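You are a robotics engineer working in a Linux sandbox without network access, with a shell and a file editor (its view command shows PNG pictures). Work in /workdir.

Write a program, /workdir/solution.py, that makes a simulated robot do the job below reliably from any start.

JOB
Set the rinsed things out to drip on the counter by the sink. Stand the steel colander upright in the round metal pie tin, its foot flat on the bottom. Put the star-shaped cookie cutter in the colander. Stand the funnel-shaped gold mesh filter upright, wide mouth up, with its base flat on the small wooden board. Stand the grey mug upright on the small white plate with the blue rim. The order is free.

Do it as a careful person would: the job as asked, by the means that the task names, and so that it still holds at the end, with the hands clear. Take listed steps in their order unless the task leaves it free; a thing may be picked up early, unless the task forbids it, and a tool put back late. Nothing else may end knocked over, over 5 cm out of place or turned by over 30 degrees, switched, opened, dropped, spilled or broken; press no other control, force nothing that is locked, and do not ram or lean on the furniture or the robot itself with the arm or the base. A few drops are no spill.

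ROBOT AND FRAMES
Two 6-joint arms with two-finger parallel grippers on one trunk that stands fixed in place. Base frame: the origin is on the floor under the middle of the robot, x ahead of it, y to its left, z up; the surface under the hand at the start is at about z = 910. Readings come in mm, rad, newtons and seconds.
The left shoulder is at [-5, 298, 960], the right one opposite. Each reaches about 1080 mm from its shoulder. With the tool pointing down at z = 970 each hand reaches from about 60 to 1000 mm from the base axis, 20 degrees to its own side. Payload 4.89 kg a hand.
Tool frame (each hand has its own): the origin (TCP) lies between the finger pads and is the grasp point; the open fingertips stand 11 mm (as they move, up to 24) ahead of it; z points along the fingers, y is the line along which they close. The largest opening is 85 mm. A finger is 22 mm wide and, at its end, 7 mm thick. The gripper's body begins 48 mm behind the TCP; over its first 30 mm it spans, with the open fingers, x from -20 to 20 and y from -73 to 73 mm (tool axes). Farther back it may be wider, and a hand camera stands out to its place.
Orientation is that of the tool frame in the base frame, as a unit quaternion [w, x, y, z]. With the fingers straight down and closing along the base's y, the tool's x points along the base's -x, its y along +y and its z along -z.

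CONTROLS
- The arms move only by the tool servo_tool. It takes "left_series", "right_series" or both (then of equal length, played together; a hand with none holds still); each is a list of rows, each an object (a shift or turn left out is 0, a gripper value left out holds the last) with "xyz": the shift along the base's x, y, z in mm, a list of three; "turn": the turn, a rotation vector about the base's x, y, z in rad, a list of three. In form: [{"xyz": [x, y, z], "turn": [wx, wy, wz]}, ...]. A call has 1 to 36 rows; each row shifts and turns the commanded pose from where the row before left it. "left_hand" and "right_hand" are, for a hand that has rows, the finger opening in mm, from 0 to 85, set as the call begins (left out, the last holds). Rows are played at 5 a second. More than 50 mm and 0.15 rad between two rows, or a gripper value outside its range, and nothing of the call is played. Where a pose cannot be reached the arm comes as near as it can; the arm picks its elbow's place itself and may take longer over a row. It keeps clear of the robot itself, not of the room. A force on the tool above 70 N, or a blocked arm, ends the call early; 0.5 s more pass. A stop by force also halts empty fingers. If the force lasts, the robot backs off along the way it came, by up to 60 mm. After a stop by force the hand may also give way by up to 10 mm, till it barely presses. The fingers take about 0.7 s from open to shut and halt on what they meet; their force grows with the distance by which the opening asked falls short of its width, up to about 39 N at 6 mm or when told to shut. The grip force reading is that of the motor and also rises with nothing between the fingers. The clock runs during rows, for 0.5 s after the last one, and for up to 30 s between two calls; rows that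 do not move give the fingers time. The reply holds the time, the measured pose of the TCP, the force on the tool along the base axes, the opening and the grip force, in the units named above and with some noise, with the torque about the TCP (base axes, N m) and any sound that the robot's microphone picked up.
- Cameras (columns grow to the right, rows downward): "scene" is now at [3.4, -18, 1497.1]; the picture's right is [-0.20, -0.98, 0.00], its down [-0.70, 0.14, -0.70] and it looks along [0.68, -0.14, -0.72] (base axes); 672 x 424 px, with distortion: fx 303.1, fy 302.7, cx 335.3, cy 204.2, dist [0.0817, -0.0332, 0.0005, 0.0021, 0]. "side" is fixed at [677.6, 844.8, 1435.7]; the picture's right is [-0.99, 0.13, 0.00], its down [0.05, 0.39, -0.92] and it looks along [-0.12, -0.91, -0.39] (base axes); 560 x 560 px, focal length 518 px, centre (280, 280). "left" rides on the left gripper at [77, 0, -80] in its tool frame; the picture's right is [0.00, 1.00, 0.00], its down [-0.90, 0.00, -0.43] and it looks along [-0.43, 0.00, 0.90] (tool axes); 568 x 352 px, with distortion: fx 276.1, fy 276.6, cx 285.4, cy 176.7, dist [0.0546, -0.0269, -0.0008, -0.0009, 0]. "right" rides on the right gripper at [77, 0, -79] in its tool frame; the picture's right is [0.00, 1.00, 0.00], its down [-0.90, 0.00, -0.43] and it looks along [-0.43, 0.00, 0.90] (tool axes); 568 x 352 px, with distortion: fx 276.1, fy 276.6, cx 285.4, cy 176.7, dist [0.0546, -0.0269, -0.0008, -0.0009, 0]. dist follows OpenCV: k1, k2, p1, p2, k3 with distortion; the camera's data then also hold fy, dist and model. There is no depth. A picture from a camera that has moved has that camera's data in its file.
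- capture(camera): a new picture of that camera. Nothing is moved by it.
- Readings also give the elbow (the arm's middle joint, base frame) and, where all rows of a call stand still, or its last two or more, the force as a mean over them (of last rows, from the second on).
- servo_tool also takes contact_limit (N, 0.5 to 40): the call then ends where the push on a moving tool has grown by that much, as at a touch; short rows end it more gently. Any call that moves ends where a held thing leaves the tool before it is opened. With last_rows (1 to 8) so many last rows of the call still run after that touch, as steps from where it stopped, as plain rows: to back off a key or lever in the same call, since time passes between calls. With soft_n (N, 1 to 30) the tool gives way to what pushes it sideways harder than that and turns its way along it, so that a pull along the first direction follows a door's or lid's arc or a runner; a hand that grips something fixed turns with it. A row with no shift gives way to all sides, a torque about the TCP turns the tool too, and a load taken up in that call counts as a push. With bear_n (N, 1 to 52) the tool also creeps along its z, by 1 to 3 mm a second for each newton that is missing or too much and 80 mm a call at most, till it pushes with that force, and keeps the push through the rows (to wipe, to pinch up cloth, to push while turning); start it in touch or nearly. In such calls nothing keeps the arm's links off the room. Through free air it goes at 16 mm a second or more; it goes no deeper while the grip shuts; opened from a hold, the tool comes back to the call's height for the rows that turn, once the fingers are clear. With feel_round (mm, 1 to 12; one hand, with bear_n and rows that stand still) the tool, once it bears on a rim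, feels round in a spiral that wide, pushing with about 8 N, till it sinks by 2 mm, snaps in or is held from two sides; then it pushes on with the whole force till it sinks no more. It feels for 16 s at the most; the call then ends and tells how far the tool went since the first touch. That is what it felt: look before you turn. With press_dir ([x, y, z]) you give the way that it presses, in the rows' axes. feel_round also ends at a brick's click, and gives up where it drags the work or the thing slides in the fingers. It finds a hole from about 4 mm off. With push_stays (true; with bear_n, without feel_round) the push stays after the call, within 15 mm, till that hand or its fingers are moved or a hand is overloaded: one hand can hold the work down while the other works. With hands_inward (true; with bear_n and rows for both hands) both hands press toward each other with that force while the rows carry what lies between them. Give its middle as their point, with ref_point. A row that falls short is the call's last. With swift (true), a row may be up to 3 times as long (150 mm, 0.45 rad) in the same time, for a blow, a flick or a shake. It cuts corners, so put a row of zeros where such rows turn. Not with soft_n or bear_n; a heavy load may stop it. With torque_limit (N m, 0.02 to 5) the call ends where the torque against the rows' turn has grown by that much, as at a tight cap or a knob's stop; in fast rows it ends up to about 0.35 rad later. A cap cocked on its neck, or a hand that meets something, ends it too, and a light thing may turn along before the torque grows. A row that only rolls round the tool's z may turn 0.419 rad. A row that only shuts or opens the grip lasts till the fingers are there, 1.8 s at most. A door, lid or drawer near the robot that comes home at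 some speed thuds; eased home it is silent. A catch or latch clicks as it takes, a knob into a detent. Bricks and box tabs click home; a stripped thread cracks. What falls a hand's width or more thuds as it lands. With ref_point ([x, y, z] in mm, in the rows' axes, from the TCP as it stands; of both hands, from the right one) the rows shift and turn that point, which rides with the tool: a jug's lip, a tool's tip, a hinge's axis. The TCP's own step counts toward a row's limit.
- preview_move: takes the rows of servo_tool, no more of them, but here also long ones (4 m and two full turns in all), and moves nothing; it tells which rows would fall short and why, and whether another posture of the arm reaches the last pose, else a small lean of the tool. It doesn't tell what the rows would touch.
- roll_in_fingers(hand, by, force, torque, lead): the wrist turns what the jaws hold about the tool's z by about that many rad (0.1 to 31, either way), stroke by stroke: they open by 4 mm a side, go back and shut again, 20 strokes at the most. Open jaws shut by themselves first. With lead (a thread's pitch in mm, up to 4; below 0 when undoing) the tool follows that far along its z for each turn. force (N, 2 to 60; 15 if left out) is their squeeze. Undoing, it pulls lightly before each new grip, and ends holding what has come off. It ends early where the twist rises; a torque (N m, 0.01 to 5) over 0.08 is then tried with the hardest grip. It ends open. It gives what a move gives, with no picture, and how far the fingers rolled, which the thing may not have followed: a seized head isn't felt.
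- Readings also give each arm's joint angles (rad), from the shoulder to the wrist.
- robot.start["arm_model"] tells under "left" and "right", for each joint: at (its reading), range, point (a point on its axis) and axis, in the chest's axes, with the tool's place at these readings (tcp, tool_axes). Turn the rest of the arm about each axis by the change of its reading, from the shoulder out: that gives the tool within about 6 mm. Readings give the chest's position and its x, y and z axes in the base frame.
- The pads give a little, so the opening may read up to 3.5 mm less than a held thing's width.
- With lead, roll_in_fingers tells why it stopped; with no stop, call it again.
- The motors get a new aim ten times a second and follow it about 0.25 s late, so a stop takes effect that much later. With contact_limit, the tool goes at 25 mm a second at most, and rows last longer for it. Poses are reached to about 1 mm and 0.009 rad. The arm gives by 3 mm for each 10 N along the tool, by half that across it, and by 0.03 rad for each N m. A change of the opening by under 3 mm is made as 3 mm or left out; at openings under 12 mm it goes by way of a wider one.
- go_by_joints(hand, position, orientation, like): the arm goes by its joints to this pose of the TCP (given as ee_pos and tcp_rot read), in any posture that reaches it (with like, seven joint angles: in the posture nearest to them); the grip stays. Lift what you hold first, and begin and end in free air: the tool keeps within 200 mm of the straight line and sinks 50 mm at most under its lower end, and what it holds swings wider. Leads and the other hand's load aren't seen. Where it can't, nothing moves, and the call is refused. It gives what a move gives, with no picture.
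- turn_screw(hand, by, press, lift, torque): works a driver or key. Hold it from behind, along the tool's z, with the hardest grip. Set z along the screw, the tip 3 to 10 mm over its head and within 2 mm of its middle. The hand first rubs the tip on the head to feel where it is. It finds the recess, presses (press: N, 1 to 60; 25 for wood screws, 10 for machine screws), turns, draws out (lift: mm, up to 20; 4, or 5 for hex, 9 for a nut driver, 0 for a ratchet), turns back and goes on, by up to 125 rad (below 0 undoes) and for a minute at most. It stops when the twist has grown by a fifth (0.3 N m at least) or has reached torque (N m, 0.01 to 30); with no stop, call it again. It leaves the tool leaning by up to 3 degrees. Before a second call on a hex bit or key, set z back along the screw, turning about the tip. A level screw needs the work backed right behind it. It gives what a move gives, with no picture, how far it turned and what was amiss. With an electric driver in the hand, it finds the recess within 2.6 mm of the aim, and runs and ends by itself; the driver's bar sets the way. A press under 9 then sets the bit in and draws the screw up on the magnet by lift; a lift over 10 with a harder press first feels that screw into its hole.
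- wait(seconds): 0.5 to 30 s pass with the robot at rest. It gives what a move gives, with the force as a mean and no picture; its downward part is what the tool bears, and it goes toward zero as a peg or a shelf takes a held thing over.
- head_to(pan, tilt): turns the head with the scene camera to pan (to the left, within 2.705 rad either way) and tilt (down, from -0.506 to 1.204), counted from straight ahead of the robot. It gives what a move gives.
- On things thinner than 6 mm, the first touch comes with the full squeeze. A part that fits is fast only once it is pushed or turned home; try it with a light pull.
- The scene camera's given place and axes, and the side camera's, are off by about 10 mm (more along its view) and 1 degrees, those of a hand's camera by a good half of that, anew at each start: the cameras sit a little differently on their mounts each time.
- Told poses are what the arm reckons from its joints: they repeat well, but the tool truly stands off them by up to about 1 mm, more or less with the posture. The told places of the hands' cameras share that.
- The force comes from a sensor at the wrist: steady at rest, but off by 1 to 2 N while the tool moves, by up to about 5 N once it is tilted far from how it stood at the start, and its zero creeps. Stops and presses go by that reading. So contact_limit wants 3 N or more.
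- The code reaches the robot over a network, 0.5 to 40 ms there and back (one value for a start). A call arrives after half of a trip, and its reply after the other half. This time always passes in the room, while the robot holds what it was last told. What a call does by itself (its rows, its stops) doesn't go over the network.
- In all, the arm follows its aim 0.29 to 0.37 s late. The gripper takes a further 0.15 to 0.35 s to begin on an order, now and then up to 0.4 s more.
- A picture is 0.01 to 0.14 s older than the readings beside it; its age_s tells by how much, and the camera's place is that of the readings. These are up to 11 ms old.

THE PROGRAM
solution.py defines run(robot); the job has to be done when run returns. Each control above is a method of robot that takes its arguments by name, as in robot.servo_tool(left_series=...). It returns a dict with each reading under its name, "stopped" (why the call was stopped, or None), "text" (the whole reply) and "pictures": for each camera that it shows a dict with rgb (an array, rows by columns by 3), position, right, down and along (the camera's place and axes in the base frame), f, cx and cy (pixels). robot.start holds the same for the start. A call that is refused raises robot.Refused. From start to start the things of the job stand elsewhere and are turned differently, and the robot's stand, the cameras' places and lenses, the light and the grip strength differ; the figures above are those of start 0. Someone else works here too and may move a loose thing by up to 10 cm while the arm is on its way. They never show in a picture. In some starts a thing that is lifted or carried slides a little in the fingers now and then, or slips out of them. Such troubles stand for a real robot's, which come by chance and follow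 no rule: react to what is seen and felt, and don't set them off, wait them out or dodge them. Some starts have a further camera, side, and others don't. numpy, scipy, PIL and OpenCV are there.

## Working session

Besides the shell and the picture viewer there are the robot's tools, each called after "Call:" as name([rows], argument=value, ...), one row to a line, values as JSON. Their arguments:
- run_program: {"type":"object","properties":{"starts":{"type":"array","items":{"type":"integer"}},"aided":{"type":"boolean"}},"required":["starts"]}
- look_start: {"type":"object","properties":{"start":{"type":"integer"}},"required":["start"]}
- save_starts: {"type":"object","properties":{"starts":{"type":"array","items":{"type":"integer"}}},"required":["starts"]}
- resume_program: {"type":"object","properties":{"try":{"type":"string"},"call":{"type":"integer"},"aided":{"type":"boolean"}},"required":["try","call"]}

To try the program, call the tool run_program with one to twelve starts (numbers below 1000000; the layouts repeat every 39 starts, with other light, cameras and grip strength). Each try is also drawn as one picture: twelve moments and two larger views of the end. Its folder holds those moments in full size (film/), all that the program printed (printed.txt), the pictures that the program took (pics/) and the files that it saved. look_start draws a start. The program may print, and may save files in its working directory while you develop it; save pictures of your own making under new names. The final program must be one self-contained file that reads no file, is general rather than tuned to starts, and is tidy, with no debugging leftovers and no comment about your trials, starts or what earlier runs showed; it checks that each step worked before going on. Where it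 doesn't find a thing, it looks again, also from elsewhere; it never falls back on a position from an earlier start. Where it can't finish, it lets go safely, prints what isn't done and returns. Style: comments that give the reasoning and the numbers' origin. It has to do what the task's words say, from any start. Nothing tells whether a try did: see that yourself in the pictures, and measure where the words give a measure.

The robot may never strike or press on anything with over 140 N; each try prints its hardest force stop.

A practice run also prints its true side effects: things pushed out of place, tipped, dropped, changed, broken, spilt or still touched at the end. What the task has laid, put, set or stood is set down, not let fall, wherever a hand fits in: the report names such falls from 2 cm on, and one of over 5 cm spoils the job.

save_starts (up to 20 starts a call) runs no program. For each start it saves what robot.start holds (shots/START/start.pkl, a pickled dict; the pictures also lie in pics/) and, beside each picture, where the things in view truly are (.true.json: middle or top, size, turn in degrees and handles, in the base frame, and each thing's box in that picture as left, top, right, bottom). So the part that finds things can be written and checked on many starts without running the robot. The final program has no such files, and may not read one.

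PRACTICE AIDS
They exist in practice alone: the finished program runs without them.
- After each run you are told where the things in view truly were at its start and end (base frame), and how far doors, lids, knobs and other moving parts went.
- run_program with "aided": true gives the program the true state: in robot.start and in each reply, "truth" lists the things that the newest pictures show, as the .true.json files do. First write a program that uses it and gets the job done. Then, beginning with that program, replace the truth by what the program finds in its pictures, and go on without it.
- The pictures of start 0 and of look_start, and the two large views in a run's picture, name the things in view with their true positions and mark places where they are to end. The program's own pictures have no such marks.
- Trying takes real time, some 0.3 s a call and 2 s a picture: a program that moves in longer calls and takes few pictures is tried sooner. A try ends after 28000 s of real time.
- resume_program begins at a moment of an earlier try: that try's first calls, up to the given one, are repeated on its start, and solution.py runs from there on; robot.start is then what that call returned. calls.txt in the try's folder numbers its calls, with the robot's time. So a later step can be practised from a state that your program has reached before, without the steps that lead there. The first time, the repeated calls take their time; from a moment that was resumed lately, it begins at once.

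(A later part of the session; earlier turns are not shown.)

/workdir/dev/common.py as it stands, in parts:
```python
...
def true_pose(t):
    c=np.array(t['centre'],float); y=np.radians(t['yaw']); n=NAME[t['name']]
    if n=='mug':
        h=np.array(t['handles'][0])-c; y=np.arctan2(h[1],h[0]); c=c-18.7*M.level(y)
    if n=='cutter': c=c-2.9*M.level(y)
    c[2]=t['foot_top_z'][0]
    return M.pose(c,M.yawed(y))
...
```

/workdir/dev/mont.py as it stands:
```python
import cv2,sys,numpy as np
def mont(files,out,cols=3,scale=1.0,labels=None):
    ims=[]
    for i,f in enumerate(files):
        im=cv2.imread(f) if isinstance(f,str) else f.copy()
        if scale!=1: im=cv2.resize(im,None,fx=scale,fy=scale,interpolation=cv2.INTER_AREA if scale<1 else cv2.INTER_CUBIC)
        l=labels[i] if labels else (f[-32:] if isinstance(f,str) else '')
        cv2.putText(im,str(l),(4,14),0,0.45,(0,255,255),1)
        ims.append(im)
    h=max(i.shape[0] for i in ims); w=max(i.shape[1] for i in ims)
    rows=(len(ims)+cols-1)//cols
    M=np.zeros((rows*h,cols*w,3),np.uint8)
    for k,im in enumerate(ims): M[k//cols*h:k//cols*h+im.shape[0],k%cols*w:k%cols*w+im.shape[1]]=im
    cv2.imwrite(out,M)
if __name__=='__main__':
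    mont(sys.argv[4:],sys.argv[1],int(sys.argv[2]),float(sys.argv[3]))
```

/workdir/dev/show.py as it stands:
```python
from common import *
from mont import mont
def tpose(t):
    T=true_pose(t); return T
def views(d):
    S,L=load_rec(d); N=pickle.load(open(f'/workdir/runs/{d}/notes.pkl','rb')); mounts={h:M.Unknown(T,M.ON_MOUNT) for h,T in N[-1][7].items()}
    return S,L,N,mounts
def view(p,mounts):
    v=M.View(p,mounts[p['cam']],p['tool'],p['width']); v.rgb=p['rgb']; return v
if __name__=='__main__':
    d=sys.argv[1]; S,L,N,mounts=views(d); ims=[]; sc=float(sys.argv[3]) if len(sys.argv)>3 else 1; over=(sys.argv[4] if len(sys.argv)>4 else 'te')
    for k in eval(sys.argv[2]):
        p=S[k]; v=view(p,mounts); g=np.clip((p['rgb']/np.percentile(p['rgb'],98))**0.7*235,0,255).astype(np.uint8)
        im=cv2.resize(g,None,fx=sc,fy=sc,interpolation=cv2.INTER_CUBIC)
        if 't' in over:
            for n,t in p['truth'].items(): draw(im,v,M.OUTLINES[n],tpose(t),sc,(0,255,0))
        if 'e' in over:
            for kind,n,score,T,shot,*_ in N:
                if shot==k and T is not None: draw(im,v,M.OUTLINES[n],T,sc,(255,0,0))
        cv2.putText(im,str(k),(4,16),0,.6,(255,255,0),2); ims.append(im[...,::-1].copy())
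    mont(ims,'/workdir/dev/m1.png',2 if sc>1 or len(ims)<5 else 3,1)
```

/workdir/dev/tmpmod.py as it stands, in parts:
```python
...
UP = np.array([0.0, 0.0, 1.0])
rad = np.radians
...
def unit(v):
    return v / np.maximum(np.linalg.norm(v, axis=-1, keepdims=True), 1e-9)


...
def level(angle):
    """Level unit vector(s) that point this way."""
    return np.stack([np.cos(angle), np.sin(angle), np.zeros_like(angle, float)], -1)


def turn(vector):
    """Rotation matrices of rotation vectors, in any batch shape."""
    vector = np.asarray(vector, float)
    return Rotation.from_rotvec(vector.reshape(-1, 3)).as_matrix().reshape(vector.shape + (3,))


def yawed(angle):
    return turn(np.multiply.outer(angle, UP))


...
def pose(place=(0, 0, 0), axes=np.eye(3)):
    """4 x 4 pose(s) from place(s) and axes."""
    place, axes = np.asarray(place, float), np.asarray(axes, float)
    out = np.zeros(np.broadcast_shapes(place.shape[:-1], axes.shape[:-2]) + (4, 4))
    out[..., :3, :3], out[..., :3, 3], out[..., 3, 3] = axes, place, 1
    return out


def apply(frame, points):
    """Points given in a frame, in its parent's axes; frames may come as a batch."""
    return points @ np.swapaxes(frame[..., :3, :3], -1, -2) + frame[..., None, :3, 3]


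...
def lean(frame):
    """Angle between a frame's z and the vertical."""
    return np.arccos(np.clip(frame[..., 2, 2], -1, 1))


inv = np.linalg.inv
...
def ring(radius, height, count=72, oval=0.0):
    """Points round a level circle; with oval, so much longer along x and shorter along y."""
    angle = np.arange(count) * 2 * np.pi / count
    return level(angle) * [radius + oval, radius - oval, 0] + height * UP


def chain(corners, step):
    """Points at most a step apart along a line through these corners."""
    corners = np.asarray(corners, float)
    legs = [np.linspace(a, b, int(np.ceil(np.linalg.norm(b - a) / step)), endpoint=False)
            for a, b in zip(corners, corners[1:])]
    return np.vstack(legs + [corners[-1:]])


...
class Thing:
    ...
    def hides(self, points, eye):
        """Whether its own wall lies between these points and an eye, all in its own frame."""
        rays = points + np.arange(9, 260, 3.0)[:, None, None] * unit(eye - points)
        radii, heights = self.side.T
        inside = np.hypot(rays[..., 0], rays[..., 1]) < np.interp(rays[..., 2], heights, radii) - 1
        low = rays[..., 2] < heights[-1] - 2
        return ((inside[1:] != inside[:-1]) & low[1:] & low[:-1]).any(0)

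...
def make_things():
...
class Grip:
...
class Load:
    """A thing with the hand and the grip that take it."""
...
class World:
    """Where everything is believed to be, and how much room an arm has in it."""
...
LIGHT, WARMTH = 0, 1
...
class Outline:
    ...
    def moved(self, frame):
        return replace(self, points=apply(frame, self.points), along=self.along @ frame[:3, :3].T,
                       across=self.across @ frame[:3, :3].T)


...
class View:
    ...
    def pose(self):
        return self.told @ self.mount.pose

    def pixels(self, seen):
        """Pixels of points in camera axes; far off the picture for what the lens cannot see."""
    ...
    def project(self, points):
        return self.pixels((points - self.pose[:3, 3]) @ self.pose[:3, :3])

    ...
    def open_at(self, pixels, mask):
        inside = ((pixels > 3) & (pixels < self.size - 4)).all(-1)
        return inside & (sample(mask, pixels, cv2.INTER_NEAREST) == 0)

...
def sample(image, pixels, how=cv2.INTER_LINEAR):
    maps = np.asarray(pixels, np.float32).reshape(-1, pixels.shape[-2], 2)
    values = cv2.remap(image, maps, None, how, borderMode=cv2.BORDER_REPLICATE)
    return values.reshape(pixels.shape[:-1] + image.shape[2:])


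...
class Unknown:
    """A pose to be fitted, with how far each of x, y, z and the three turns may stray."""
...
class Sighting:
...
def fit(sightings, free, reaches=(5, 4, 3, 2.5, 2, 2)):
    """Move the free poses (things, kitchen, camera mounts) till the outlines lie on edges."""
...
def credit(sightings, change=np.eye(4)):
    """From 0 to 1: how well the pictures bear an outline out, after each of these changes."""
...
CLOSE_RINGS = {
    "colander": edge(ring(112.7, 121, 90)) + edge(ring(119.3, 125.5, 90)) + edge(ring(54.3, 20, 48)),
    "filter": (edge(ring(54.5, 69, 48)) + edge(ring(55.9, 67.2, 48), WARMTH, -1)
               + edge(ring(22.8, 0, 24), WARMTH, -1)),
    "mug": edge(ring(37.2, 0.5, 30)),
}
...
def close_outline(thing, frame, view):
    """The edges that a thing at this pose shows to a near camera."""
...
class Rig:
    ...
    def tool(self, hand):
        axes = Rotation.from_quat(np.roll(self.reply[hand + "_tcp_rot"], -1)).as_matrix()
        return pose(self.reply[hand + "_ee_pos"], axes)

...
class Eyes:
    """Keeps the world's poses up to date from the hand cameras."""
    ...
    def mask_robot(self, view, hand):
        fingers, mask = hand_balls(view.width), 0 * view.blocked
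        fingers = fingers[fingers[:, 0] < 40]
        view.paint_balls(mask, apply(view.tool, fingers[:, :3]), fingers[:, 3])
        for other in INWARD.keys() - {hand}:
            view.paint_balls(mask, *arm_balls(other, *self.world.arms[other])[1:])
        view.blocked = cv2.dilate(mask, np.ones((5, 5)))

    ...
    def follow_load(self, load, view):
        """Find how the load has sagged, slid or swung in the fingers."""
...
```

View /workdir/dev/m1.png

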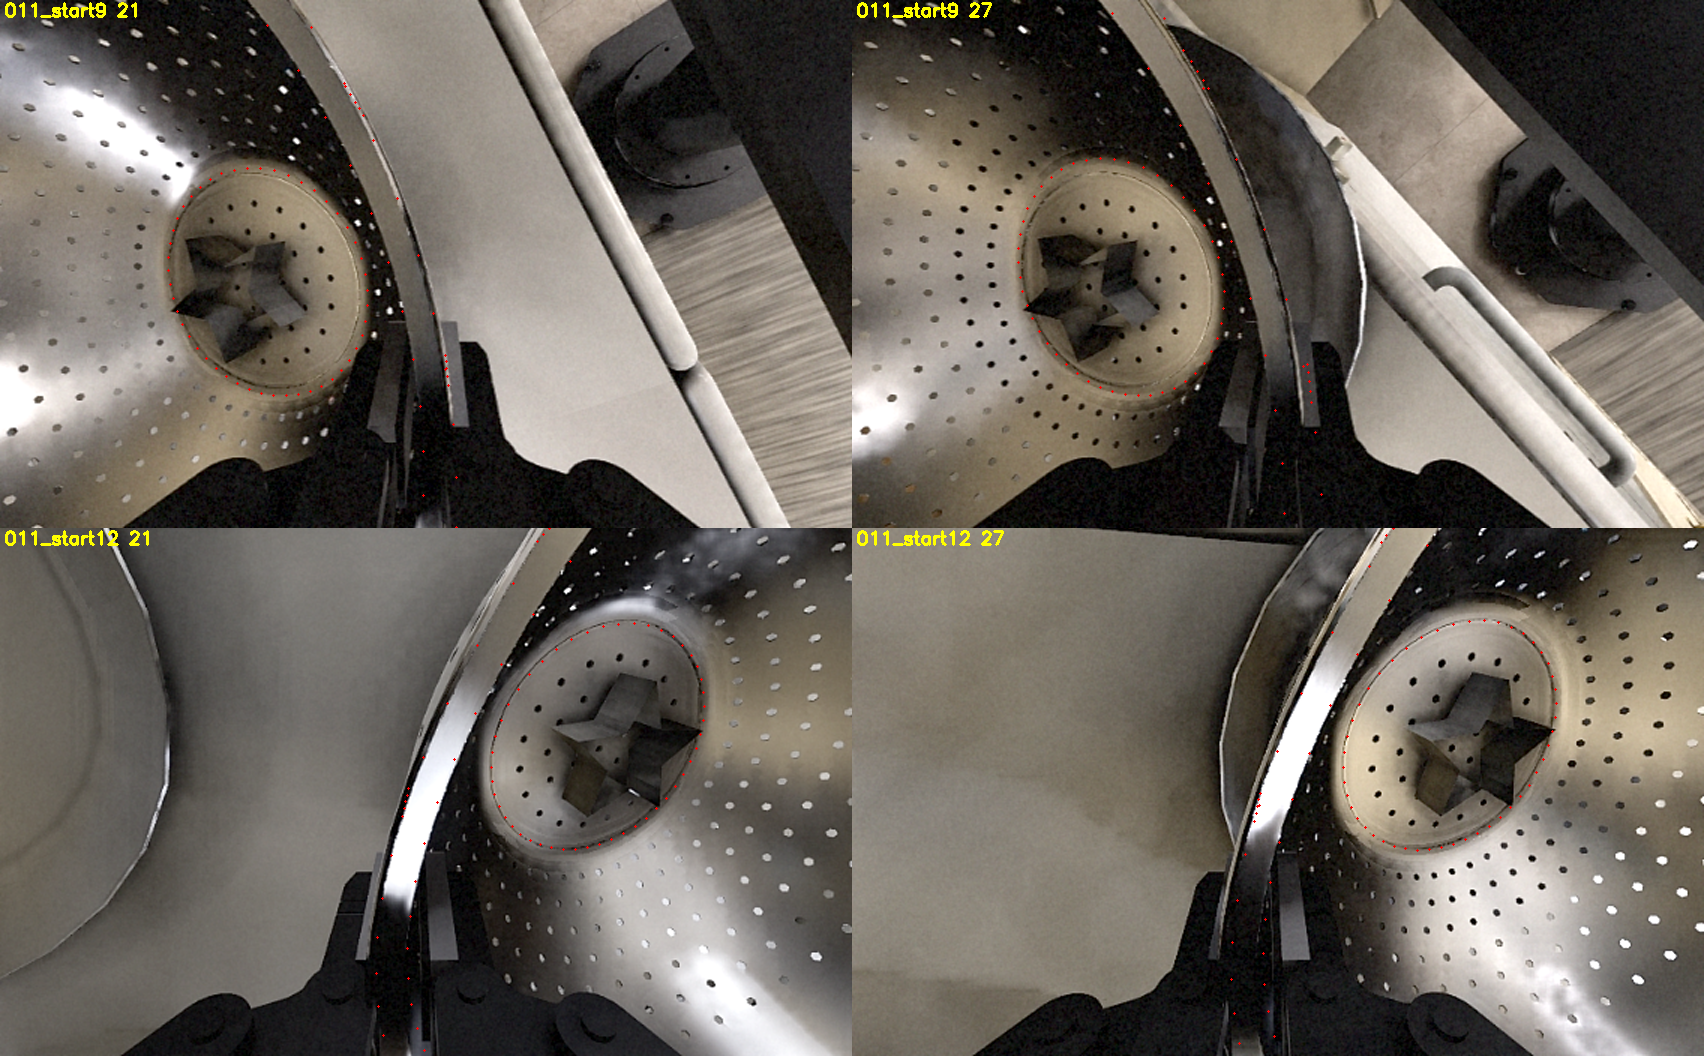

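```bash
cd /workdir/dev; cat > t_rings.py <<'EOF'
from show import *
import matplotlib; matplotlib.use('Agg')
EOF
python -c "import matplotlib" 2>&1 | tail -1
cat > t_rings.py <<'EOF'
from show import *
rows=[]; lab=[]
for d in sorted(glob.glob('/workdir/runs/011_*')):
    d=os.path.basename(d); S,L,N,mounts=views(d)
    ks=[shot for kind,n,score,T,shot,*_ in N if n=='colander' and kind=='load'][:1]
    for k in (ks[0]-2,ks[0]-1):
        p=S[k]; v=view(p,mounts); T=[T for kind,n,score,T,shot,*_ in N if n=='colander' and shot==k][0]
        Tt=true_pose(p['truth']['colander']); Tt[2,3]=910
        r=np.arange(36,72,.125); eye=(M.inv(Tt)@v.pose)[:3,3]
        az=np.arctan2(eye[1],eye[0])+np.radians(np.arange(0,360,6))
        pts=M.level(az)[:,None]*r[None,:,None]+22.5*M.UP
        px=v.project(M.apply(Tt,pts.reshape(-1,3))).reshape(len(az),len(r),2)
        im=M.sample(np.log(p['rgb'].mean(-1).astype(np.float32)+10),px,cv2.INTER_CUBIC); im=np.clip((im-np.median(im))*130+140,0,255).astype(np.uint8)
        im=cv2.cvtColor(im,cv2.COLOR_GRAY2BGR)
        for x in (40,50,54.3,60,70): im[:4,int((x-36)*8)]=(0,0,255); im[28:32,int((x-36)*8)]=(0,0,255)
        rows.append(cv2.resize(im,None,fx=1.3,fy=2))
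mont(rows,'/workdir/dev/m1.png',4,1)
EOF
python t_rings.py
for n in filter mug; do for s in 4 9 11 12 8 10 13 7; do grep -E "(load) $n" ../runs/011_start$s/trace.txt | sed -E 's/, / /g; s/.*load [a-z]+ //; s/ at .*lean/ l/; s/err//; s/true yaw [-0-9]+ tilt /t/' | awk '{printf "%s | ", $0}' | cut -c1-250; echo; done; done
```

```text
ModuleNotFoundError: No module named 'matplotlib'
1.51 l 1.2  [-0.8 -0.3 2.1] t1 | 1.41 l 0.4  [-0.5 -0.4 2.4] t1 | 1.46 l 0.5  [-1.6 -0.4 2.3] t0 | 1.50 l 0.7  [-1.1 0.6 2.8] t1 | 1.40 l 0.8  [-1.9 -0.0 2.9] t1 | 1.34 l 0.5  [-1.5 0.3 3.1] t1 | 

1.22 l 1.3  [-0.4 -1.0 0.7] t1 | 1.20 l 0.3  [-0.3 -0.6 0.3] t0 | 1.21 l 0.5  [0.2 0.2 0.9] t1 | 1.46 l 0.6  [-0.1 -1.3 0.8] t0 | 1.47 l 0.4  [-0.5 -1.1 0.9] t1 | 1.44 l 0.5  [0.4 -1.1 0.5] t1 | 

1.54 l 1.2  [1.3 0.3 0.2] t1 | 1.58 l 0.1  [2.2 0.2 -0.4] t0 | 1.57 l 0.1  [2.5 0.2 -0.8] t0 | 1.60 l 0.1  [2.5 -0.4 -0.5] t0 | 1.50 l 0.3  [2.5 0.5 -0.9] t1 | 1.55 l 0.2  [0.6 -1.1 -0.2] t0 | 

1.29 l 1.3  [-0.0 1.1 0.6] t1 | 1.23 l 0.5  [1.3 1.9 -0.1] t0 | 1.32 l 0.4  [0.4 2.2 -0.3] t1 | 1.35 l 0.3  [1.0 2.3 0.2] t0 | 1.26 l 0.3  [-0.6 1.0 -0.1] t0 | 1.34 l 0.8  [-0.2 0.6 0.2] t0 | 

1.31 l 1.1  [-1.2 -0.2 1.6] t1 | 1.33 l 0.3  [-1.0 -0.0 1.6] t1 | 1.42 l 0.5  [0.6 -0.1 0.6] t0 | 1.38 l 0.4  [-0.3 -0.1 1.1] t0 | 1.33 l 0.3  [-0.6 -0.3 1.5] t0 | 1.34 l 0.4  [-0.3 -0.9 1.5] t1 | 

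1.48 l 1.6  [0.3 -2.4 0.0] t1 | 1.57 l 1.1  [-0.8 -1.2 1.0] t1 | 1.44 l 1.0  [-0.2 -1.7 1.5] t1 | 1.49 l 0.8  [-0.3 -2.2 0.8] t2 | 1.33 l 0.2  [-1.0 -1.3 1.4] t1 | 1.38 l 0.1  [-1.0 -0.7 1.3] t1 | 

1.36 l 1.4  [2.4 -1.3 0.9] t2 | 1.46 l 0.5  [1.7 -1.5 0.5] t0 | 1.48 l 0.6  [2.5 -1.1 0.2] t1 | 1.41 l 0.2  [1.7 -0.1 0.5] t1 | 1.46 l 0.5  [2.0 -0.6 0.4] t1 | 1.37 l 0.1  [1.8 -0.2 0.3] t1 | 1.37 l 0.5  [1.1 0.5 0.2] t0 | 

1.38 l 1.0  [-1.7 1.8 1.3] t1 | 1.36 l 0.5  [-1.4 1.8 1.3] t0 | 1.46 l 0.2  [-1.5 1.4 1.0] t1 | 1.40 l 0.1  [-0.7 1.7 1.3] t1 | 1.43 l 0.4  [0.2 3.0 1.5] t1 | 1.36 l 0.4  [0.9 2.1 0.8] t1 | 1.33 l 0.4  [0.6 2.7 1.0] t1 | 

1.32 l 1.0  [0.2 -1.2 -3.9] t1 | 1.24 l 0.8  [-0.3 -1.1 -3.0] t1 | 1.35 l 0.8  [-0.5 -2.2 -2.9] t0 | 1.39 l 0.8  [-0.6 -1.9 -2.8] t1 | 1.47 l 0.3  [-1.2 -2.1 -3.2] t1 | 1.67 l 0.5  [-0.3 -2.5 -2.4] t1 | 1.50 l 0.5  [0.0 -1.6 -3.2] t0 | 

1.42 l 0.6  [0.5 -0.3 -1.6] t0 | 1.36 l 1.9  [2.1 -0.4 -1.9] t1 | 1.37 l 0.7  [1.5 -0.9 -1.7] t2 | 1.38 l 1.9  [-0.4 -0.5 -1.3] t2 | 1.35 l 1.2  [0.3 -1.0 -2.1] t0 | 1.18 l 0.9  [0.4 -1.4 -2.5] t1 | 1.36 l 0.5  [0.2 -0.6 -1.7] t2 | 

1.26 l 0.4  [1.0 -0.1 -1.4] t0 | 1.26 l 0.4  [1.9 0.0 -1.3] t0 | 1.29 l 0.3  [2.2 -0.2 -1.9] t1 | 1.37 l 0.1  [0.3 -0.9 -1.2] t0 | 1.27 l 0.3  [0.4 -1.0 -1.4] t0 | 1.21 l 0.4  [0.2 -1.2 -1.0] t0 | 1.40 l 0.1  [-0.2 -1.0 -1.0] t0 | 

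1.22 l 0.4  [1.7 0.9 -2.6] t0 | 1.27 l 0.6  [1.6 0.6 -2.5] t0 | 1.17 l 0.3  [2.1 0.5 -2.0] t0 | 1.22 l 0.3  [0.9 0.8 -2.6] t0 | 0.90 l 0.5  [1.6 0.5 -2.7] t0 | 1.04 l 0.6  [1.3 0.1 -2.5] t0 | 1.31 l 0.2  [1.0 -0.1 -2.6] t0 | 

1.37 l 1.8  [0.6 -0.3 -1.1] t1 | 1.34 l 0.1  [1.3 -1.0 -1.0] t2 | 1.33 l 0.1  [0.6 -0.7 -1.3] t2 | 1.37 l 0.1  [0.9 -0.3 -1.1] t2 | 1.33 l 0.4  [0.6 -1.5 -1.8] t1 | 1.46 l 0.4  [-0.0 -1.4 -1.3] t1 | 

1.27 l 0.5  [-0.0 -0.3 -1.8] t0 | 1.25 l 0.9  [0.4 -0.7 -1.2] t1 | 1.30 l 0.4  [0.6 -0.4 -1.0] t1 | 1.06 l 0.4  [-0.5 -0.7 -1.1] t0 | 1.10 l 0.1  [0.7 -0.8 -1.4] t0 | 1.24 l 0.3  [-0.2 -1.1 -1.5] t0 | 

1.61 l 0.4  [0.2 0.4 -1.3] t0 | 1.58 l 0.7  [0.3 0.3 -0.8] t0 | 1.40 l 0.3  [0.5 0.3 -0.6] t1 | 1.09 l 0.2  [0.5 -0.3 -0.8] t1 | 1.27 l 0.4  [0.7 0.1 -1.1] t0 | 1.41 l 0.2  [1.4 0.1 -1.6] t1 | 1.31 l 0.4  [0.7 -0.0 -1.5] t0 | 1.38 l 0.3  [0.9 -0.2 -1

1.50 l 0.7  [0.3 0.6 -2.3] t0 | 1.46 l 0.9  [-0.3 0.6 -2.6] t1 | 1.47 l 0.2  [0.8 1.0 -2.4] t1 | 1.39 l 0.4  [0.0 0.2 -1.7] t1 | 1.33 l 0.4  [-0.7 0.9 -2.5] t0 | 
```

View /workdir/dev/m1.png

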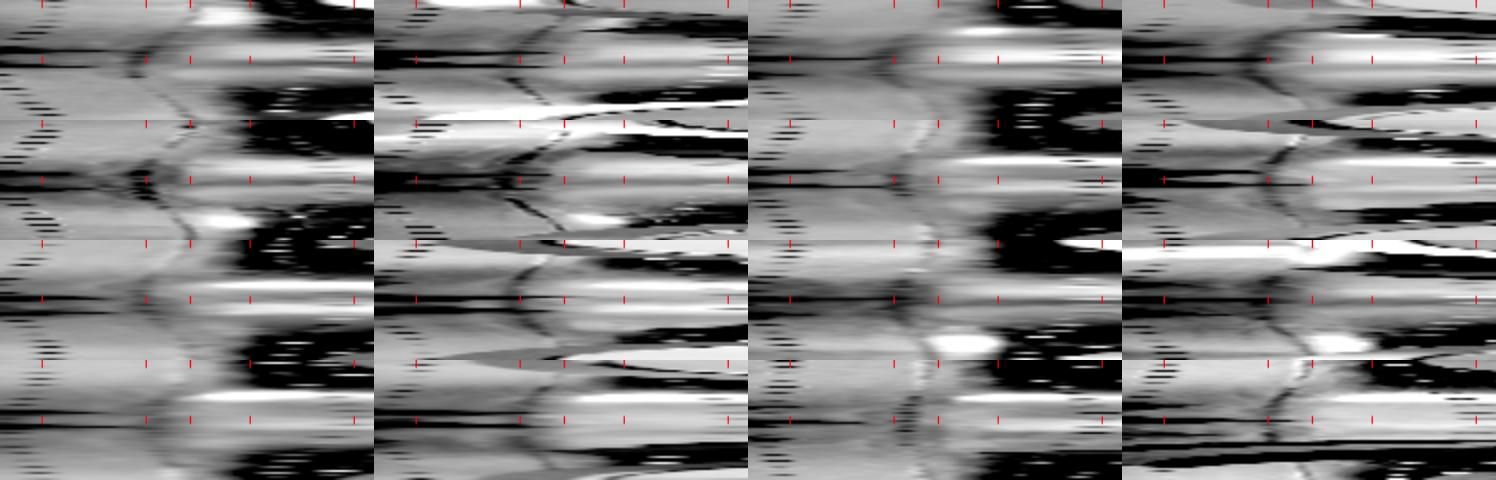

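```bash
cd /workdir/dev; cat > t_hand.py <<'EOF'
from show import *
from types import SimpleNamespace as NS
_C={}
def episodes(pat,name):
    out=[]
    for d in sorted(glob.glob('/workdir/runs/'+pat)):
        d=os.path.basename(d); S,L,N,mounts=views(d); prev=None; ep=None
        for kind,n,score,T,shot,call,poses,*_ in N:
            if n!=name: continue
            if kind=='confirm': prev=T if score>=.7 else poses[n]; ep=None
            if kind=='load':
                p=S[shot]
                if ep is None: ep=dict(d=d,T=prev,V=[]); out.append(ep)
                v=view(p,mounts); e=M.Eyes.__new__(M.Eyes); e.world=NS(arms={h:(M.PARKED,85.) for h in M.INWARD}); e.mask_robot(v,p['cam'])
                if name in p['truth']: ep['V'].append((v,p['truth'][name],shot))
    return out
def evaluate(E,name,show=True):
    allerr=[]
    for ep in E:
        w=M.World(); th=w.things[name]; th.pose=ep['T']; e=M.Eyes.__new__(M.Eyes); e.world=w; sc=[]; e.note=lambda k,t,s,T: sc.append(s)
        g=M.Grip(M.inv(th.pose)@ep['V'][0][0].tool,0,0,0,0); ld=M.Load(th,'right',g); errs=[]
        for v,t,k in ep['V']:
            e.follow_load(ld,v); c=M.apply(th.pose,np.array([[{'mug':18.7}.get(name,0),0,t['size'][2]/2]]))[0]; errs.append(np.r_[c-t['centre'],np.degrees(M.lean(th.pose))-t['tilt']])
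        errs=np.array(errs); allerr+=list(errs)
        if show: print(ep['d'],len(errs),'mean',errs.mean(0),'max',np.abs(errs).max(0),'score %.2f %.2f'%(min(sc),np.mean(sc)))
    a=np.array(allerr); print('rms',np.sqrt((a**2).mean(0)),'mean',a.mean(0),'max',np.abs(a).max(0),flush=True)
if __name__=='__main__':
    E=episodes(sys.argv[1],sys.argv[2]); evaluate(E,sys.argv[2])
EOF
cat > /tmp/t1.py <<'EOF'
from t_hand import *
E=episodes('011_*','colander'); e,r=M.edge,M.ring
evaluate(E,'colander',False)
rim=e(r(112.7,121,180))+e(r(119.3,125.5,180)); line=e(r(50.8,18.7,48),rise=-1)+e(r(52.6,18.7,48),rise=1)
for lab,o in (('rim',rim),('rim+line',rim+line),('rim+line+outer',rim+line+e(r(58.5,23,48))),('rim+outer',rim+e(r(58.5,23,48)))):
    M.CLOSE_RINGS['colander']=o; print(lab); evaluate(E,'colander',lab=='rim+line')
EOF
time PYTHONPATH=. python /tmp/t1.py
```

```text
Traceback (most recent call last):
  File "/tmp/t1.py", line 1, in <module>
    from t_hand import *
  File "/workdir/dev/t_hand.py", line 1, in <module>
    from show import *
  File "/workdir/dev/show.py", line 1, in <module>
    from common import *
  File "/workdir/dev/common.py", line 1, in <module>
    from vis import *
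  File "/workdir/dev/vis.py", line 2, in <module>
    import numpy as np, cv2, pickle, json, glob
ModuleNotFoundError: No module named 'cv2'

real	0m0.113s
user	0m0.175s
sys	0m0.012s
```

```bash
cd /workdir/dev; cat > py.sh <<'EOF'
#!/bin/bash
cd /workdir/dev; PYTHONPATH=/workdir/dev:$PYTHONPATH python "$@"
EOF
chmod +x py.sh; time ./py.sh /tmp/t1.py
```

```text
rms [3.6 2.3 4.5 1. ] mean [ 1.2  0.3 -1.1 -0.5] max [ 8.6  5.3 12.5  2.9]
rim
rms [8.1 9.5 6.6 6.9] mean [ 3.6 -0.6  2.   5.3] max [16.8 44.7 17.6 26.1]
rim+line
011_start10 7 mean [ 1.1  0.8  0.7 -0.1] max [2.4 1.3 1.7 0.9] score 0.60 0.64
011_start11 17 mean [ 0.3 -0.2  1.3 -0.2] max [2.3 0.8 2.7 1.1] score 0.60 0.69
011_start11 9 mean [-0.3  0.   1.9  0.1] max [1.4 0.5 3.  1.1] score 0.60 0.70
011_start12 15 mean [ 5.7 -0.2  0.1  0.9] max [9.2 1.9 3.6 1.9] score 0.60 0.68
011_start12 15 mean [-1.3 -1.3  3.   0.5] max [2.2 2.2 3.7 1.2] score 0.74 0.86
011_start13 7 mean [-5.6 -3.9 -1.7  0.6] max [6.5 4.6 2.  1.4] score 0.60 0.60
011_start4 13 mean [ 1.9 -1.1  0.2 -0.4] max [3.9 2.4 3.3 2.7] score 0.60 0.72
011_start4 13 mean [ 2.3 -0.8  0.8 -0.7] max [4.9 1.7 2.1 3.6] score 0.60 0.67
011_start7 9 mean [ 8.6 -0.9 -0.4 -0.6] max [9.1 1.4 0.9 1.3] score 0.60 0.60
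011_start8 6 mean [ 1.3 -0.5  1.6 -0. ] max [2.6 0.7 2.6 1.1] score 0.60 0.62
011_start9 15 mean [ 1.2  2.   1.  -0.3] max [2.6 3.3 4.1 1. ] score 0.60 0.60
011_start9 14 mean [2.5 1.3 4.6 1.3] max [4.8 3.6 7.5 5.3] score 0.60 0.61
rms [3.9 1.6 2.4 1.2] mean [ 1.7 -0.3  1.3  0.1] max [9.2 4.6 7.5 5.3]
rim+line+outer
rms [4.3 1.5 2.7 1.2] mean [ 0.8 -0.4  1.   0.2] max [9.2 4.6 6.3 5.4]
rim+outer
rms [4.5 2.4 8.6 0.8] mean [ 3.1 -0.2 -8.2  0.3] max [11.4  7.3 17.1  3.7]
real	0m53.194s
user	0m52.855s
sys	0m0.490s
```

```bash
cd /workdir/dev; cat > /tmp/t2.py <<'EOF'
from t_hand import *
from scipy.optimize import least_squares
E=episodes('01[01]_*','colander'); e,r=M.edge,M.ring
rim=e(r(112.7,121,180))+e(r(119.3,125.5,180)); line=e(r(50.8,18.7,48),rise=-1)+e(r(52.6,18.7,48),rise=1)
old=M.CLOSE_RINGS['colander']
def first(ep,spread):
    th=M.make_things()['colander']; v,t,k=ep['V'][0]; T=ep['T'].copy(); T[2,3]=910
    pinch=M.pose((v.tool@M.pose(14*M.UP))[:3,3]); held=M.inv(pinch)@T; best=(-1,None)
    for yaw in (-.06,0,.06):
        u=M.Unknown(pinch@M.pose(axes=M.yawed(yaw)),spread); s=[M.Sighting(v,u,M.close_outline(th,u.pose@held,v).moved(held),v.blocked)]
        M.fit(s,[u],(5,4,3,2.5,2,2)); c=M.credit(s)/.4
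        if c>best[0]: best=(c,u.pose@held)
    return best
if __name__=='__main__':
  for lab,o in (('old',old),('rim',rim),('rim+line',rim+line),('rim+line+outer',rim+line+e(r(58.5,23,48)))):
    M.CLOSE_RINGS['colander']=o; R=[]
    for ep in E:
        c,T=first(ep,(4,4,0,0,0,.08)); t=ep['V'][0][1]; R.append(np.r_[(M.apply(T,np.array([[0,0,62.]]))[0]-t['centre'])[:2],c])
    R=np.array(R); print(lab,np.linalg.norm(R[:,:2],axis=1),np.round(R[:,2].min(),2),np.round(R[:,2].mean(),2))
  print('none',np.array([np.linalg.norm((ep['T'][:2,3]-np.array(ep['V'][0][1]['centre'][:2]))) for ep in E]),[ep['d'][2:] for ep in E])
EOF
time ./py.sh /tmp/t2.py
```

```text
old [5.4 0.7 1.4 3.6 0.9 1.6 0.6 2.4 2.5 1.6 1.3 3.  3.1 1.2 1.7 1.6 2.1 5.4 1.5 2.4 3.7] 0.48 0.94
rim [6.4 0.3 0.8 3.9 0.8 1.3 0.3 2.5 2.4 2.1 0.9 0.8 5.6 3.9 2.8 2.  2.3 0.7 1.2 1.8 2. ] 0.54 0.85
rim+line [4.6 0.2 0.5 3.9 0.4 1.  0.2 2.6 2.2 1.5 3.4 2.4 2.4 3.2 1.5 1.2 1.5 6.1 1.4 1.1 1. ] 0.26 0.55
rim+line+outer [1.1 0.3 0.5 4.  0.7 1.  0.3 6.2 2.4 1.5 3.8 0.7 1.2 0.9 1.3 0.9 1.4 0.5 1.6 0.6 1.6] 0.42 0.61
none [7.5 1.8 2.3 1.  7.4 4.2 3.9 3.3 2.  5.4 5.5 4.3 9.  6.5 6.4 4.  2.8 8.6 2.  2.4 3.3] ['0_start1', '0_start1', '0_start2', '0_start4', '0_start4', '0_start5', '0_start5', '0_start6', '0_start7', '1_start10', '1_start11', '1_start11', '1_start12', '1_start12', '1_start13', '1_start4', '1_start4', '1_start7', '1_start8', '1_start9', '1_start9']
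real	0m8.106s
user	0m7.218s
sys	0m0.966s
```

```bash
cd /workdir/dev; sed -i "s/if kind=='confirm': prev=T if score>=.7 else poses\[n\]; ep=None/if kind=='confirm': prev=T if score>=.7 else poses[n]; ep=None; pshot=shot/; s/ep=dict(d=d,T=prev,V=\[\])/ep=dict(d=d,T=prev,V=[],v0=mk(S[pshot],mounts))/" t_hand.py
python - <<'EOF'
s=open('/workdir/dev/t_hand.py').read()
s=s.replace("def episodes","""def mk(p,mounts):
    v=view(p,mounts); e=M.Eyes.__new__(M.Eyes); e.world=NS(arms={h:(M.PARKED,85.) for h in M.INWARD}); e.mask_robot(v,p['cam']); return v
def episodes""",1)
open('/workdir/dev/t_hand.py','w').write(s)
EOF
cat > /tmp/t3.py <<'EOF'
from t_hand import *
from scipy.optimize import least_squares
from tmpmod import ring,chain,apply,inv,pose,turn,UP,sample,LIGHT
E=episodes('01[01]_*','colander'); th=M.make_things()['colander']
BOWL=np.vstack([ring(r,z,int(2*r)+1) for r,z in chain([(0,19),(52,19),(76,38),(91,58),(102,84),(111,116)],3)])
def grey(v,sig):
    l=v.channels[...,LIGHT]; d=l-cv2.GaussianBlur(l,(0,0),sig); return np.uint8(127+127*np.tanh(d/GAIN))
def track(v0,T0,v1,dbg=None):
    g0,g1=grey(v0,SIG),grey(v1,SIG); px=v0.project(apply(T0,BOWL)); eye=(inv(T0)@v0.pose)[:3,3]
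    ok=v0.open_at(px,cv2.dilate(v0.blocked|v1.blocked,np.ones((11,11)))); P=BOWL[ok]; px=px[ok]
    ok=~th.hides(P,eye); P=P[ok]; px=px[ok]
    q=sample(cv2.cornerMinEigenVal(g0,7),px); i=np.argsort(-q)[:len(q)//4]; P=P[i]; px=px[i]
    how=dict(winSize=(WIN,WIN),maxLevel=3)
    p1,st,_=cv2.calcOpticalFlowPyrLK(g0,g1,px,None,**how); pb,st2,_=cv2.calcOpticalFlowPyrLK(g1,g0,p1,None,**how)
    ok=np.linalg.norm(pb-px,axis=1)<.7; P,p1,px=P[ok],p1[ok],px[ok]
    pinch=pose(14*UP); held=inv(v0.tool@pinch)@T0; Q=apply(held,P); cam=inv(v1.pose)@v1.tool@pinch; sp=np.array([3,3,8,.1,.1,.1])
    def res(x):
        s=apply(cam@pose(x[:3],turn(x[3:])),Q); return np.r_[(v1.pixels(s)-p1).ravel(),x/sp]
    x=np.zeros(6)
    for f in (8,2,.7):
        x=least_squares(res,x,loss='cauchy',f_scale=f,diff_step=None,jac=lambda x: np.array([(res(x+d)-res(x-d))/(2*d.sum()) for d in np.diag(sp*.02)]).T,x_scale=sp).x
    r=np.linalg.norm(res(x)[:-6].reshape(-1,2),axis=1)
    return v1.tool@pinch@pose(x[:3],turn(x[3:]))@held,(r<1.5).sum()/len(ok),x
if __name__=='__main__':
  for SIG,GAIN,WIN in eval(sys.argv[1]):
    A=[]
    for ep in E:
        v0,T=ep['v0'],ep['T']; errs=[]; sc=[]
        for v,t,k in ep['V']:
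            T,s,x=track(v0,T,v); v0=v; sc.append(s)
            errs.append(np.r_[apply(T,np.array([[0,0,t['size'][2]/2]]))[0]-t['centre'],np.degrees(M.lean(T))-t['tilt']])
        errs=np.array(errs); A+=list(errs)
        if len(sys.argv)>2: print(ep['d'],len(errs),'first',errs[0],'last',errs[-1],'max',np.abs(errs).max(0),'score %.2f %.2f'%(min(sc),np.mean(sc)))
    a=np.array(A); print(SIG,GAIN,WIN,'rms',np.sqrt((a**2).mean(0)),'mean',a.mean(0),'max',np.abs(a).max(0),flush=True)
EOF
time ./py.sh /tmp/t3.py "[(6,.4,21)]" v
```

```text
010_start1 4 first [-0.4 -0.7 -0.5 -0.1] last [-0.6  1.7  7.   3.7] max [0.6 1.7 7.3 5.3] score 0.10 0.51
010_start1 4 first [ 0.2 -0.7 -0.1  0.3] last [ 0.3 -1.1 -0.4  0.2] max [0.3 1.2 0.4 0.3] score 0.69 0.86
010_start2 4 first [ 0.9 -0.7 -0.2  0.4] last [ 0.9 -1.4  0.2  0.4] max [0.9 1.4 0.2 0.4] score 0.62 0.81
010_start4 4 first [ 1.7  0.2  1.6 -0.1] last [10.4 -3.4 15.4 17.6] max [10.4  3.4 18.7 17.6] score 0.02 0.44
010_start4 4 first [ 0.4  0.8 -0.4  0.2] last [0.5 0.5 0.3 0.7] max [0.8 0.9 0.4 0.8] score 0.68 0.81
010_start5 6 first [ 0.1 -0.4 -0.2  0.4] last [0.  0.2 0.2 0. ] max [0.5 0.5 0.5 0.5] score 0.68 0.79
010_start5 4 first [ 0.2 -0.3  0.   0.3] last [ 0.1 -0.2  0.3  0. ] max [1.  0.5 0.5 0.5] score 0.72 0.83
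010_start6 4 first [-0.2  0.7  0.9 -0.4] last [ 0.8 -0.2  0.  -0.2] max [1.1 0.7 0.9 0.5] score 0.64 0.78
010_start7 4 first [ 1.  -0.6  0.7 -0.2] last [ 0.8 -0.5  0.4  0.4] max [1.  0.8 0.7 0.5] score 0.60 0.74
011_start10 7 first [ 1.6 -0.7  0.1  0.4] last [ 1.6 -1.  -0.7  0.2] max [2.5 1.  0.7 0.5] score 0.62 0.85
011_start11 17 first [ 1.2 -2.2  0.4 -0.3] last [ 1.6 -1.6 -0.1  0.2] max [1.9 2.2 0.7 0.5] score 0.74 0.91
011_start11 9 first [ 0.9 -1.7  0.5 -0.4] last [ 1.5 -1.6  0.2 -0.5] max [1.7 1.7 0.6 0.6] score 0.79 0.91
011_start12 15 first [ 1.2  0.2 -0.7  0.5] last [ 1.4 -0.4 -0.5  0.4] max [1.4 0.6 0.8 0.8] score 0.45 0.87
011_start12 15 first [ 1.3 -0.3 -1.3  0.7] last [ 1.  -0.3 -0.8  0.4] max [1.4 0.6 1.4 0.9] score 0.54 0.88
011_start13 7 first [0.8 1.  1.  0.3] last [0.4 1.  0.4 0.7] max [1.4 1.2 1.  1. ] score 0.40 0.80
011_start4 13 first [ 0.9  0.9 -0.4  0. ] last [ 1.4 -0.5 -0.5  0. ] max [1.9 1.2 0.5 0.5] score 0.45 0.83
011_start4 13 first [ 1.6  0.4 -0.8  0.2] last [ 0.8 -0.4 -0.1 -0.4] max [2.  0.9 0.9 0.5] score 0.45 0.84
011_start7 9 first [ 1.2 -0.4  0.5  0. ] last [ 1.  -0.3 -0.4 -0.2] max [1.4 0.7 0.8 0.6] score 0.49 0.86
011_start8 6 first [ 0.9  0.3  1.1 -0.2] last [ 0.6 -0.2 -0.2  0.2] max [1.  0.6 1.1 0.6] score 0.69 0.80
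011_start9 15 first [-0.1  0.7  1.1 -0.4] last [-0.1  1.3  0.4  0. ] max [1.  1.6 1.4 0.5] score 0.61 0.88
011_start9 14 first [ 1.2  0.7  0.9 -0.1] last [ 2.8 -0.2  0.5  0.2] max [2.8 0.9 0.9 1. ] score 0.50 0.84
6 0.4 21 rms [1.6 0.9 2.1 1.5] mean [ 1.1 -0.1  0.3  0.2] max [10.4  3.4 18.7 17.6]
real	0m17.000s
user	0m26.368s
sys	0m1.031s
```

```bash
cd /workdir/dev; cat > /tmp/t4.py <<'EOF'
from t_hand import *
from scipy.optimize import least_squares
from tmpmod import ring,chain,apply,inv,pose,turn,UP,sample,LIGHT,unit,rad
import itertools
E=episodes('01[01]_*','colander'); th=M.make_things()['colander']
BOWL=np.vstack([ring(r,z,int(1.5*r)+1) for r,z in chain([(0,19),(52,19),(76,38),(91,58),(102,84),(111,116)],4)])
def grey(v,sig):
    l=v.channels[...,LIGHT]; d=l-cv2.GaussianBlur(l,(0,0),sig); return np.uint8(127+127*np.tanh(d/GAIN))
def track(v0,T0,v1,dbg=None):
    g0,g1=grey(v0,SIG),grey(v1,SIG); px=v0.project(apply(T0,BOWL)); eye=(inv(T0)@v0.pose)[:3,3]
    ok=v0.open_at(px,cv2.dilate(v0.blocked|v1.blocked,np.ones((11,11)))); P=BOWL[ok]; px=px[ok]
    ok=~th.hides(P,eye); P=P[ok]; px=px[ok]
    q=sample(cv2.cornerMinEigenVal(g0,7),px); i=np.argsort(-q)[:len(q)//4]; P=P[i]; px=px[i]
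    pinch=pose(14*UP); held=inv(v0.tool@pinch)@T0; Q=apply(held,P); cam=inv(v1.pose)@v1.tool@pinch; sp=np.array([3,3,8,.1,.1,.1])
    def see(x): return v1.pixels(apply(cam@pose(x[:3],turn(x[3:])),Q))
    down=-(v1.tool)[2,:3]; lever=unit(np.cross(held[:3,3],down)); down=unit(down*[1,0,1]); out=[]
    for slide,sag in itertools.product((0,6,12,18,24),rad([0,4,8,12])):
        x0=np.r_[slide*down,sag*lever]; x=x0
        for lev in LEV:
            p1,st,err=cv2.calcOpticalFlowPyrLK(g0,g1,px,see(x),winSize=(WIN,WIN),maxLevel=lev,flags=cv2.OPTFLOW_USE_INITIAL_FLOW)
            def res(x): return np.r_[(see(x)-p1).ravel(),(x-x0)/sp]
            for f in (4,1):
                x=least_squares(res,x,loss='cauchy',f_scale=f,jac=lambda x: np.array([(res(x+d)-res(x-d))/(2*d.sum()) for d in np.diag(sp*.02)]).T,x_scale=sp,max_nfev=8).x
        r=np.linalg.norm(see(x)-p1,axis=1); s=(r<1).mean(); out.append((s,x))
        if s>.5: break
    if len(out)>1 and len(sys.argv)>2: print('   ',np.round([o[0] for o in out],2).tolist())
    s,x=max(out,key=lambda o:o[0])
    return v1.tool@pinch@pose(x[:3],turn(x[3:]))@held,s,x
if __name__=='__main__':
  for SIG,GAIN,WIN,LEV in eval(sys.argv[1]):
    A=[]; SC=[]
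    for ep in E:
        v0,T=ep['v0'],ep['T']; errs=[]; sc=[]
        for v,t,k in ep['V'][:6]:
            T,s,x=track(v0,T,v); v0=v; sc.append(s)
            errs.append(np.r_[apply(T,np.array([[0,0,t['size'][2]/2]]))[0]-t['centre'],np.degrees(M.lean(T))-t['tilt']])
        errs=np.array(errs); A+=list(errs); SC+=sc
        if len(sys.argv)>2 and min(sc)<.5: print(ep['d'],len(errs),'first',errs[0],'last',errs[-1],'max',np.abs(errs).max(0),'score %.2f %.2f'%(min(sc),np.mean(sc)))
    a=np.array(A); print(SIG,GAIN,WIN,LEV,'rms',np.sqrt((a**2).mean(0)),'mean',a.mean(0),'max',np.abs(a).max(0),np.round(sorted(SC)[:6],2).tolist(),flush=True)
EOF
time ./py.sh /tmp/t4.py "[(6,.4,21,(2,0)),(4,.3,15,(2,0))]" v
```

```text
    [0.05, 0.22, 0.53]
    [0.05, 0.05, 0.03, 0.09, 0.04, 0.03, 0.05, 0.07, 0.04, 0.04, 0.04, 0.06, 0.02, 0.03, 0.04, 0.07, 0.03, 0.03, 0.04, 0.05]
    [0.09, 0.02, 0.04, 0.04, 0.02, 0.04, 0.04, 0.04, 0.02, 0.03, 0.03, 0.02, 0.03, 0.04, 0.02, 0.02, 0.05, 0.04, 0.03, 0.02]
010_start4 4 first [ 1.6  0.1  1.4 -0.1] last [  1.7 -11.3   9.   -3.8] max [ 8.5 11.3  9.   3.8] score 0.09 0.46
    [0.07, 0.03, 0.03, 0.04, 0.02, 0.04, 0.02, 0.01, 0.04, 0.03, 0.02, 0.02, 0.04, 0.02, 0.03, 0.03, 0.03, 0.01, 0.03, 0.03]
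011_start10 6 first [-3.7 -3.2  1.7  3.1] last [-3.7 -3.3  1.5  2.6] max [3.9 3.4 1.9 3.7] score 0.07 0.74
    [0.49, 0.03, 0.04, 0.02, 0.5, 0.04, 0.03, 0.04, 0.03, 0.02, 0.03, 0.01, 0.01, 0.04, 0.02, 0.02, 0.01, 0.04, 0.01, 0.03]
011_start13 6 first [0.9 0.6 0.3 0.2] last [-0.   0.7  0.  -0. ] max [1.5 0.7 0.3 0.7] score 0.50 0.79
    [0.19, 0.06, 0.04, 0.02, 0.05, 0.05, 0.03, 0.02, 0.08, 0.05, 0.03, 0.03, 0.09, 0.05, 0.04, 0.01, 0.07, 0.02, 0.03, 0.02]
011_start7 6 first [ 0.8 -2.2 -6.2  5.3] last [ 0.7 -2.2 -7.5  5.4] max [0.8 2.5 7.5 5.4] score 0.19 0.79
6 0.4 21 (2, 0) rms [1.5 1.8 2.1 1.4] mean [ 0.6 -0.6 -0.   0.4] max [ 8.5 11.3  9.   5.4] [0.07, 0.09, 0.09, 0.19, 0.5, 0.51]
    [0.08, 0.49, 0.52]
    [0.04, 0.03, 0.03, 0.09, 0.04, 0.03, 0.05, 0.03, 0.03, 0.05, 0.06, 0.07, 0.05, 0.05, 0.03, 0.07, 0.05, 0.05, 0.04, 0.06]
    [0.06, 0.05, 0.06, 0.05, 0.03, 0.04, 0.03, 0.04, 0.06, 0.04, 0.02, 0.03, 0.06, 0.05, 0.02, 0.03, 0.06, 0.06, 0.03, 0.03]
010_start4 4 first [ 1.5  0.1  1.3 -0.2] last [  0.7 -10.2   3.1   3.8] max [ 8.5 10.2  8.2  3.8] score 0.06 0.44
    [0.17, 0.05, 0.05, 0.04, 0.79]
    [0.5, 0.05, 0.06, 0.03, 0.04, 0.03, 0.05, 0.04, 0.05, 0.03, 0.05, 0.05, 0.05, 0.04, 0.04, 0.04, 0.03, 0.03, 0.04, 0.05]
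011_start10 6 first [ 0.7 -1.1  0.8  0.4] last [ 0.7 -1.   0.5 -0.2] max [1.6 1.4 0.9 0.6] score 0.50 0.81
    [0.21, 0.06, 0.04, 0.04, 0.54]
    [0.45, 0.03, 0.05, 0.04, 0.03, 0.03, 0.07, 0.03, 0.07, 0.05, 0.05, 0.02, 0.03, 0.04, 0.05, 0.04, 0.03, 0.03, 0.03, 0.03]
011_start13 6 first [0.9 0.9 0.7 0.3] last [-0.1  1.2  0.5  0.2] max [1.5 1.2 0.7 0.9] score 0.45 0.76
    [0.2, 0.09, 0.03, 0.04, 0.08, 0.04, 0.03, 0.05, 0.1, 0.04, 0.04, 0.04, 0.09, 0.05, 0.05, 0.03, 0.03, 0.05, 0.05, 0.03]
011_start7 6 first [ 2.4 -0.9 -6.7  4.8] last [ 2.5 -1.  -8.   4.9] max [2.5 1.2 8.  4.9] score 0.20 0.76
4 0.3 15 (2, 0) rms [1.3 1.5 2.  1.2] mean [ 0.9 -0.3 -0.1  0.3] max [ 8.5 10.2  8.2  4.9] [0.06, 0.09, 0.2, 0.45, 0.5, 0.52]
real	0m24.885s
user	0m26.919s
sys	0m1.096s
```

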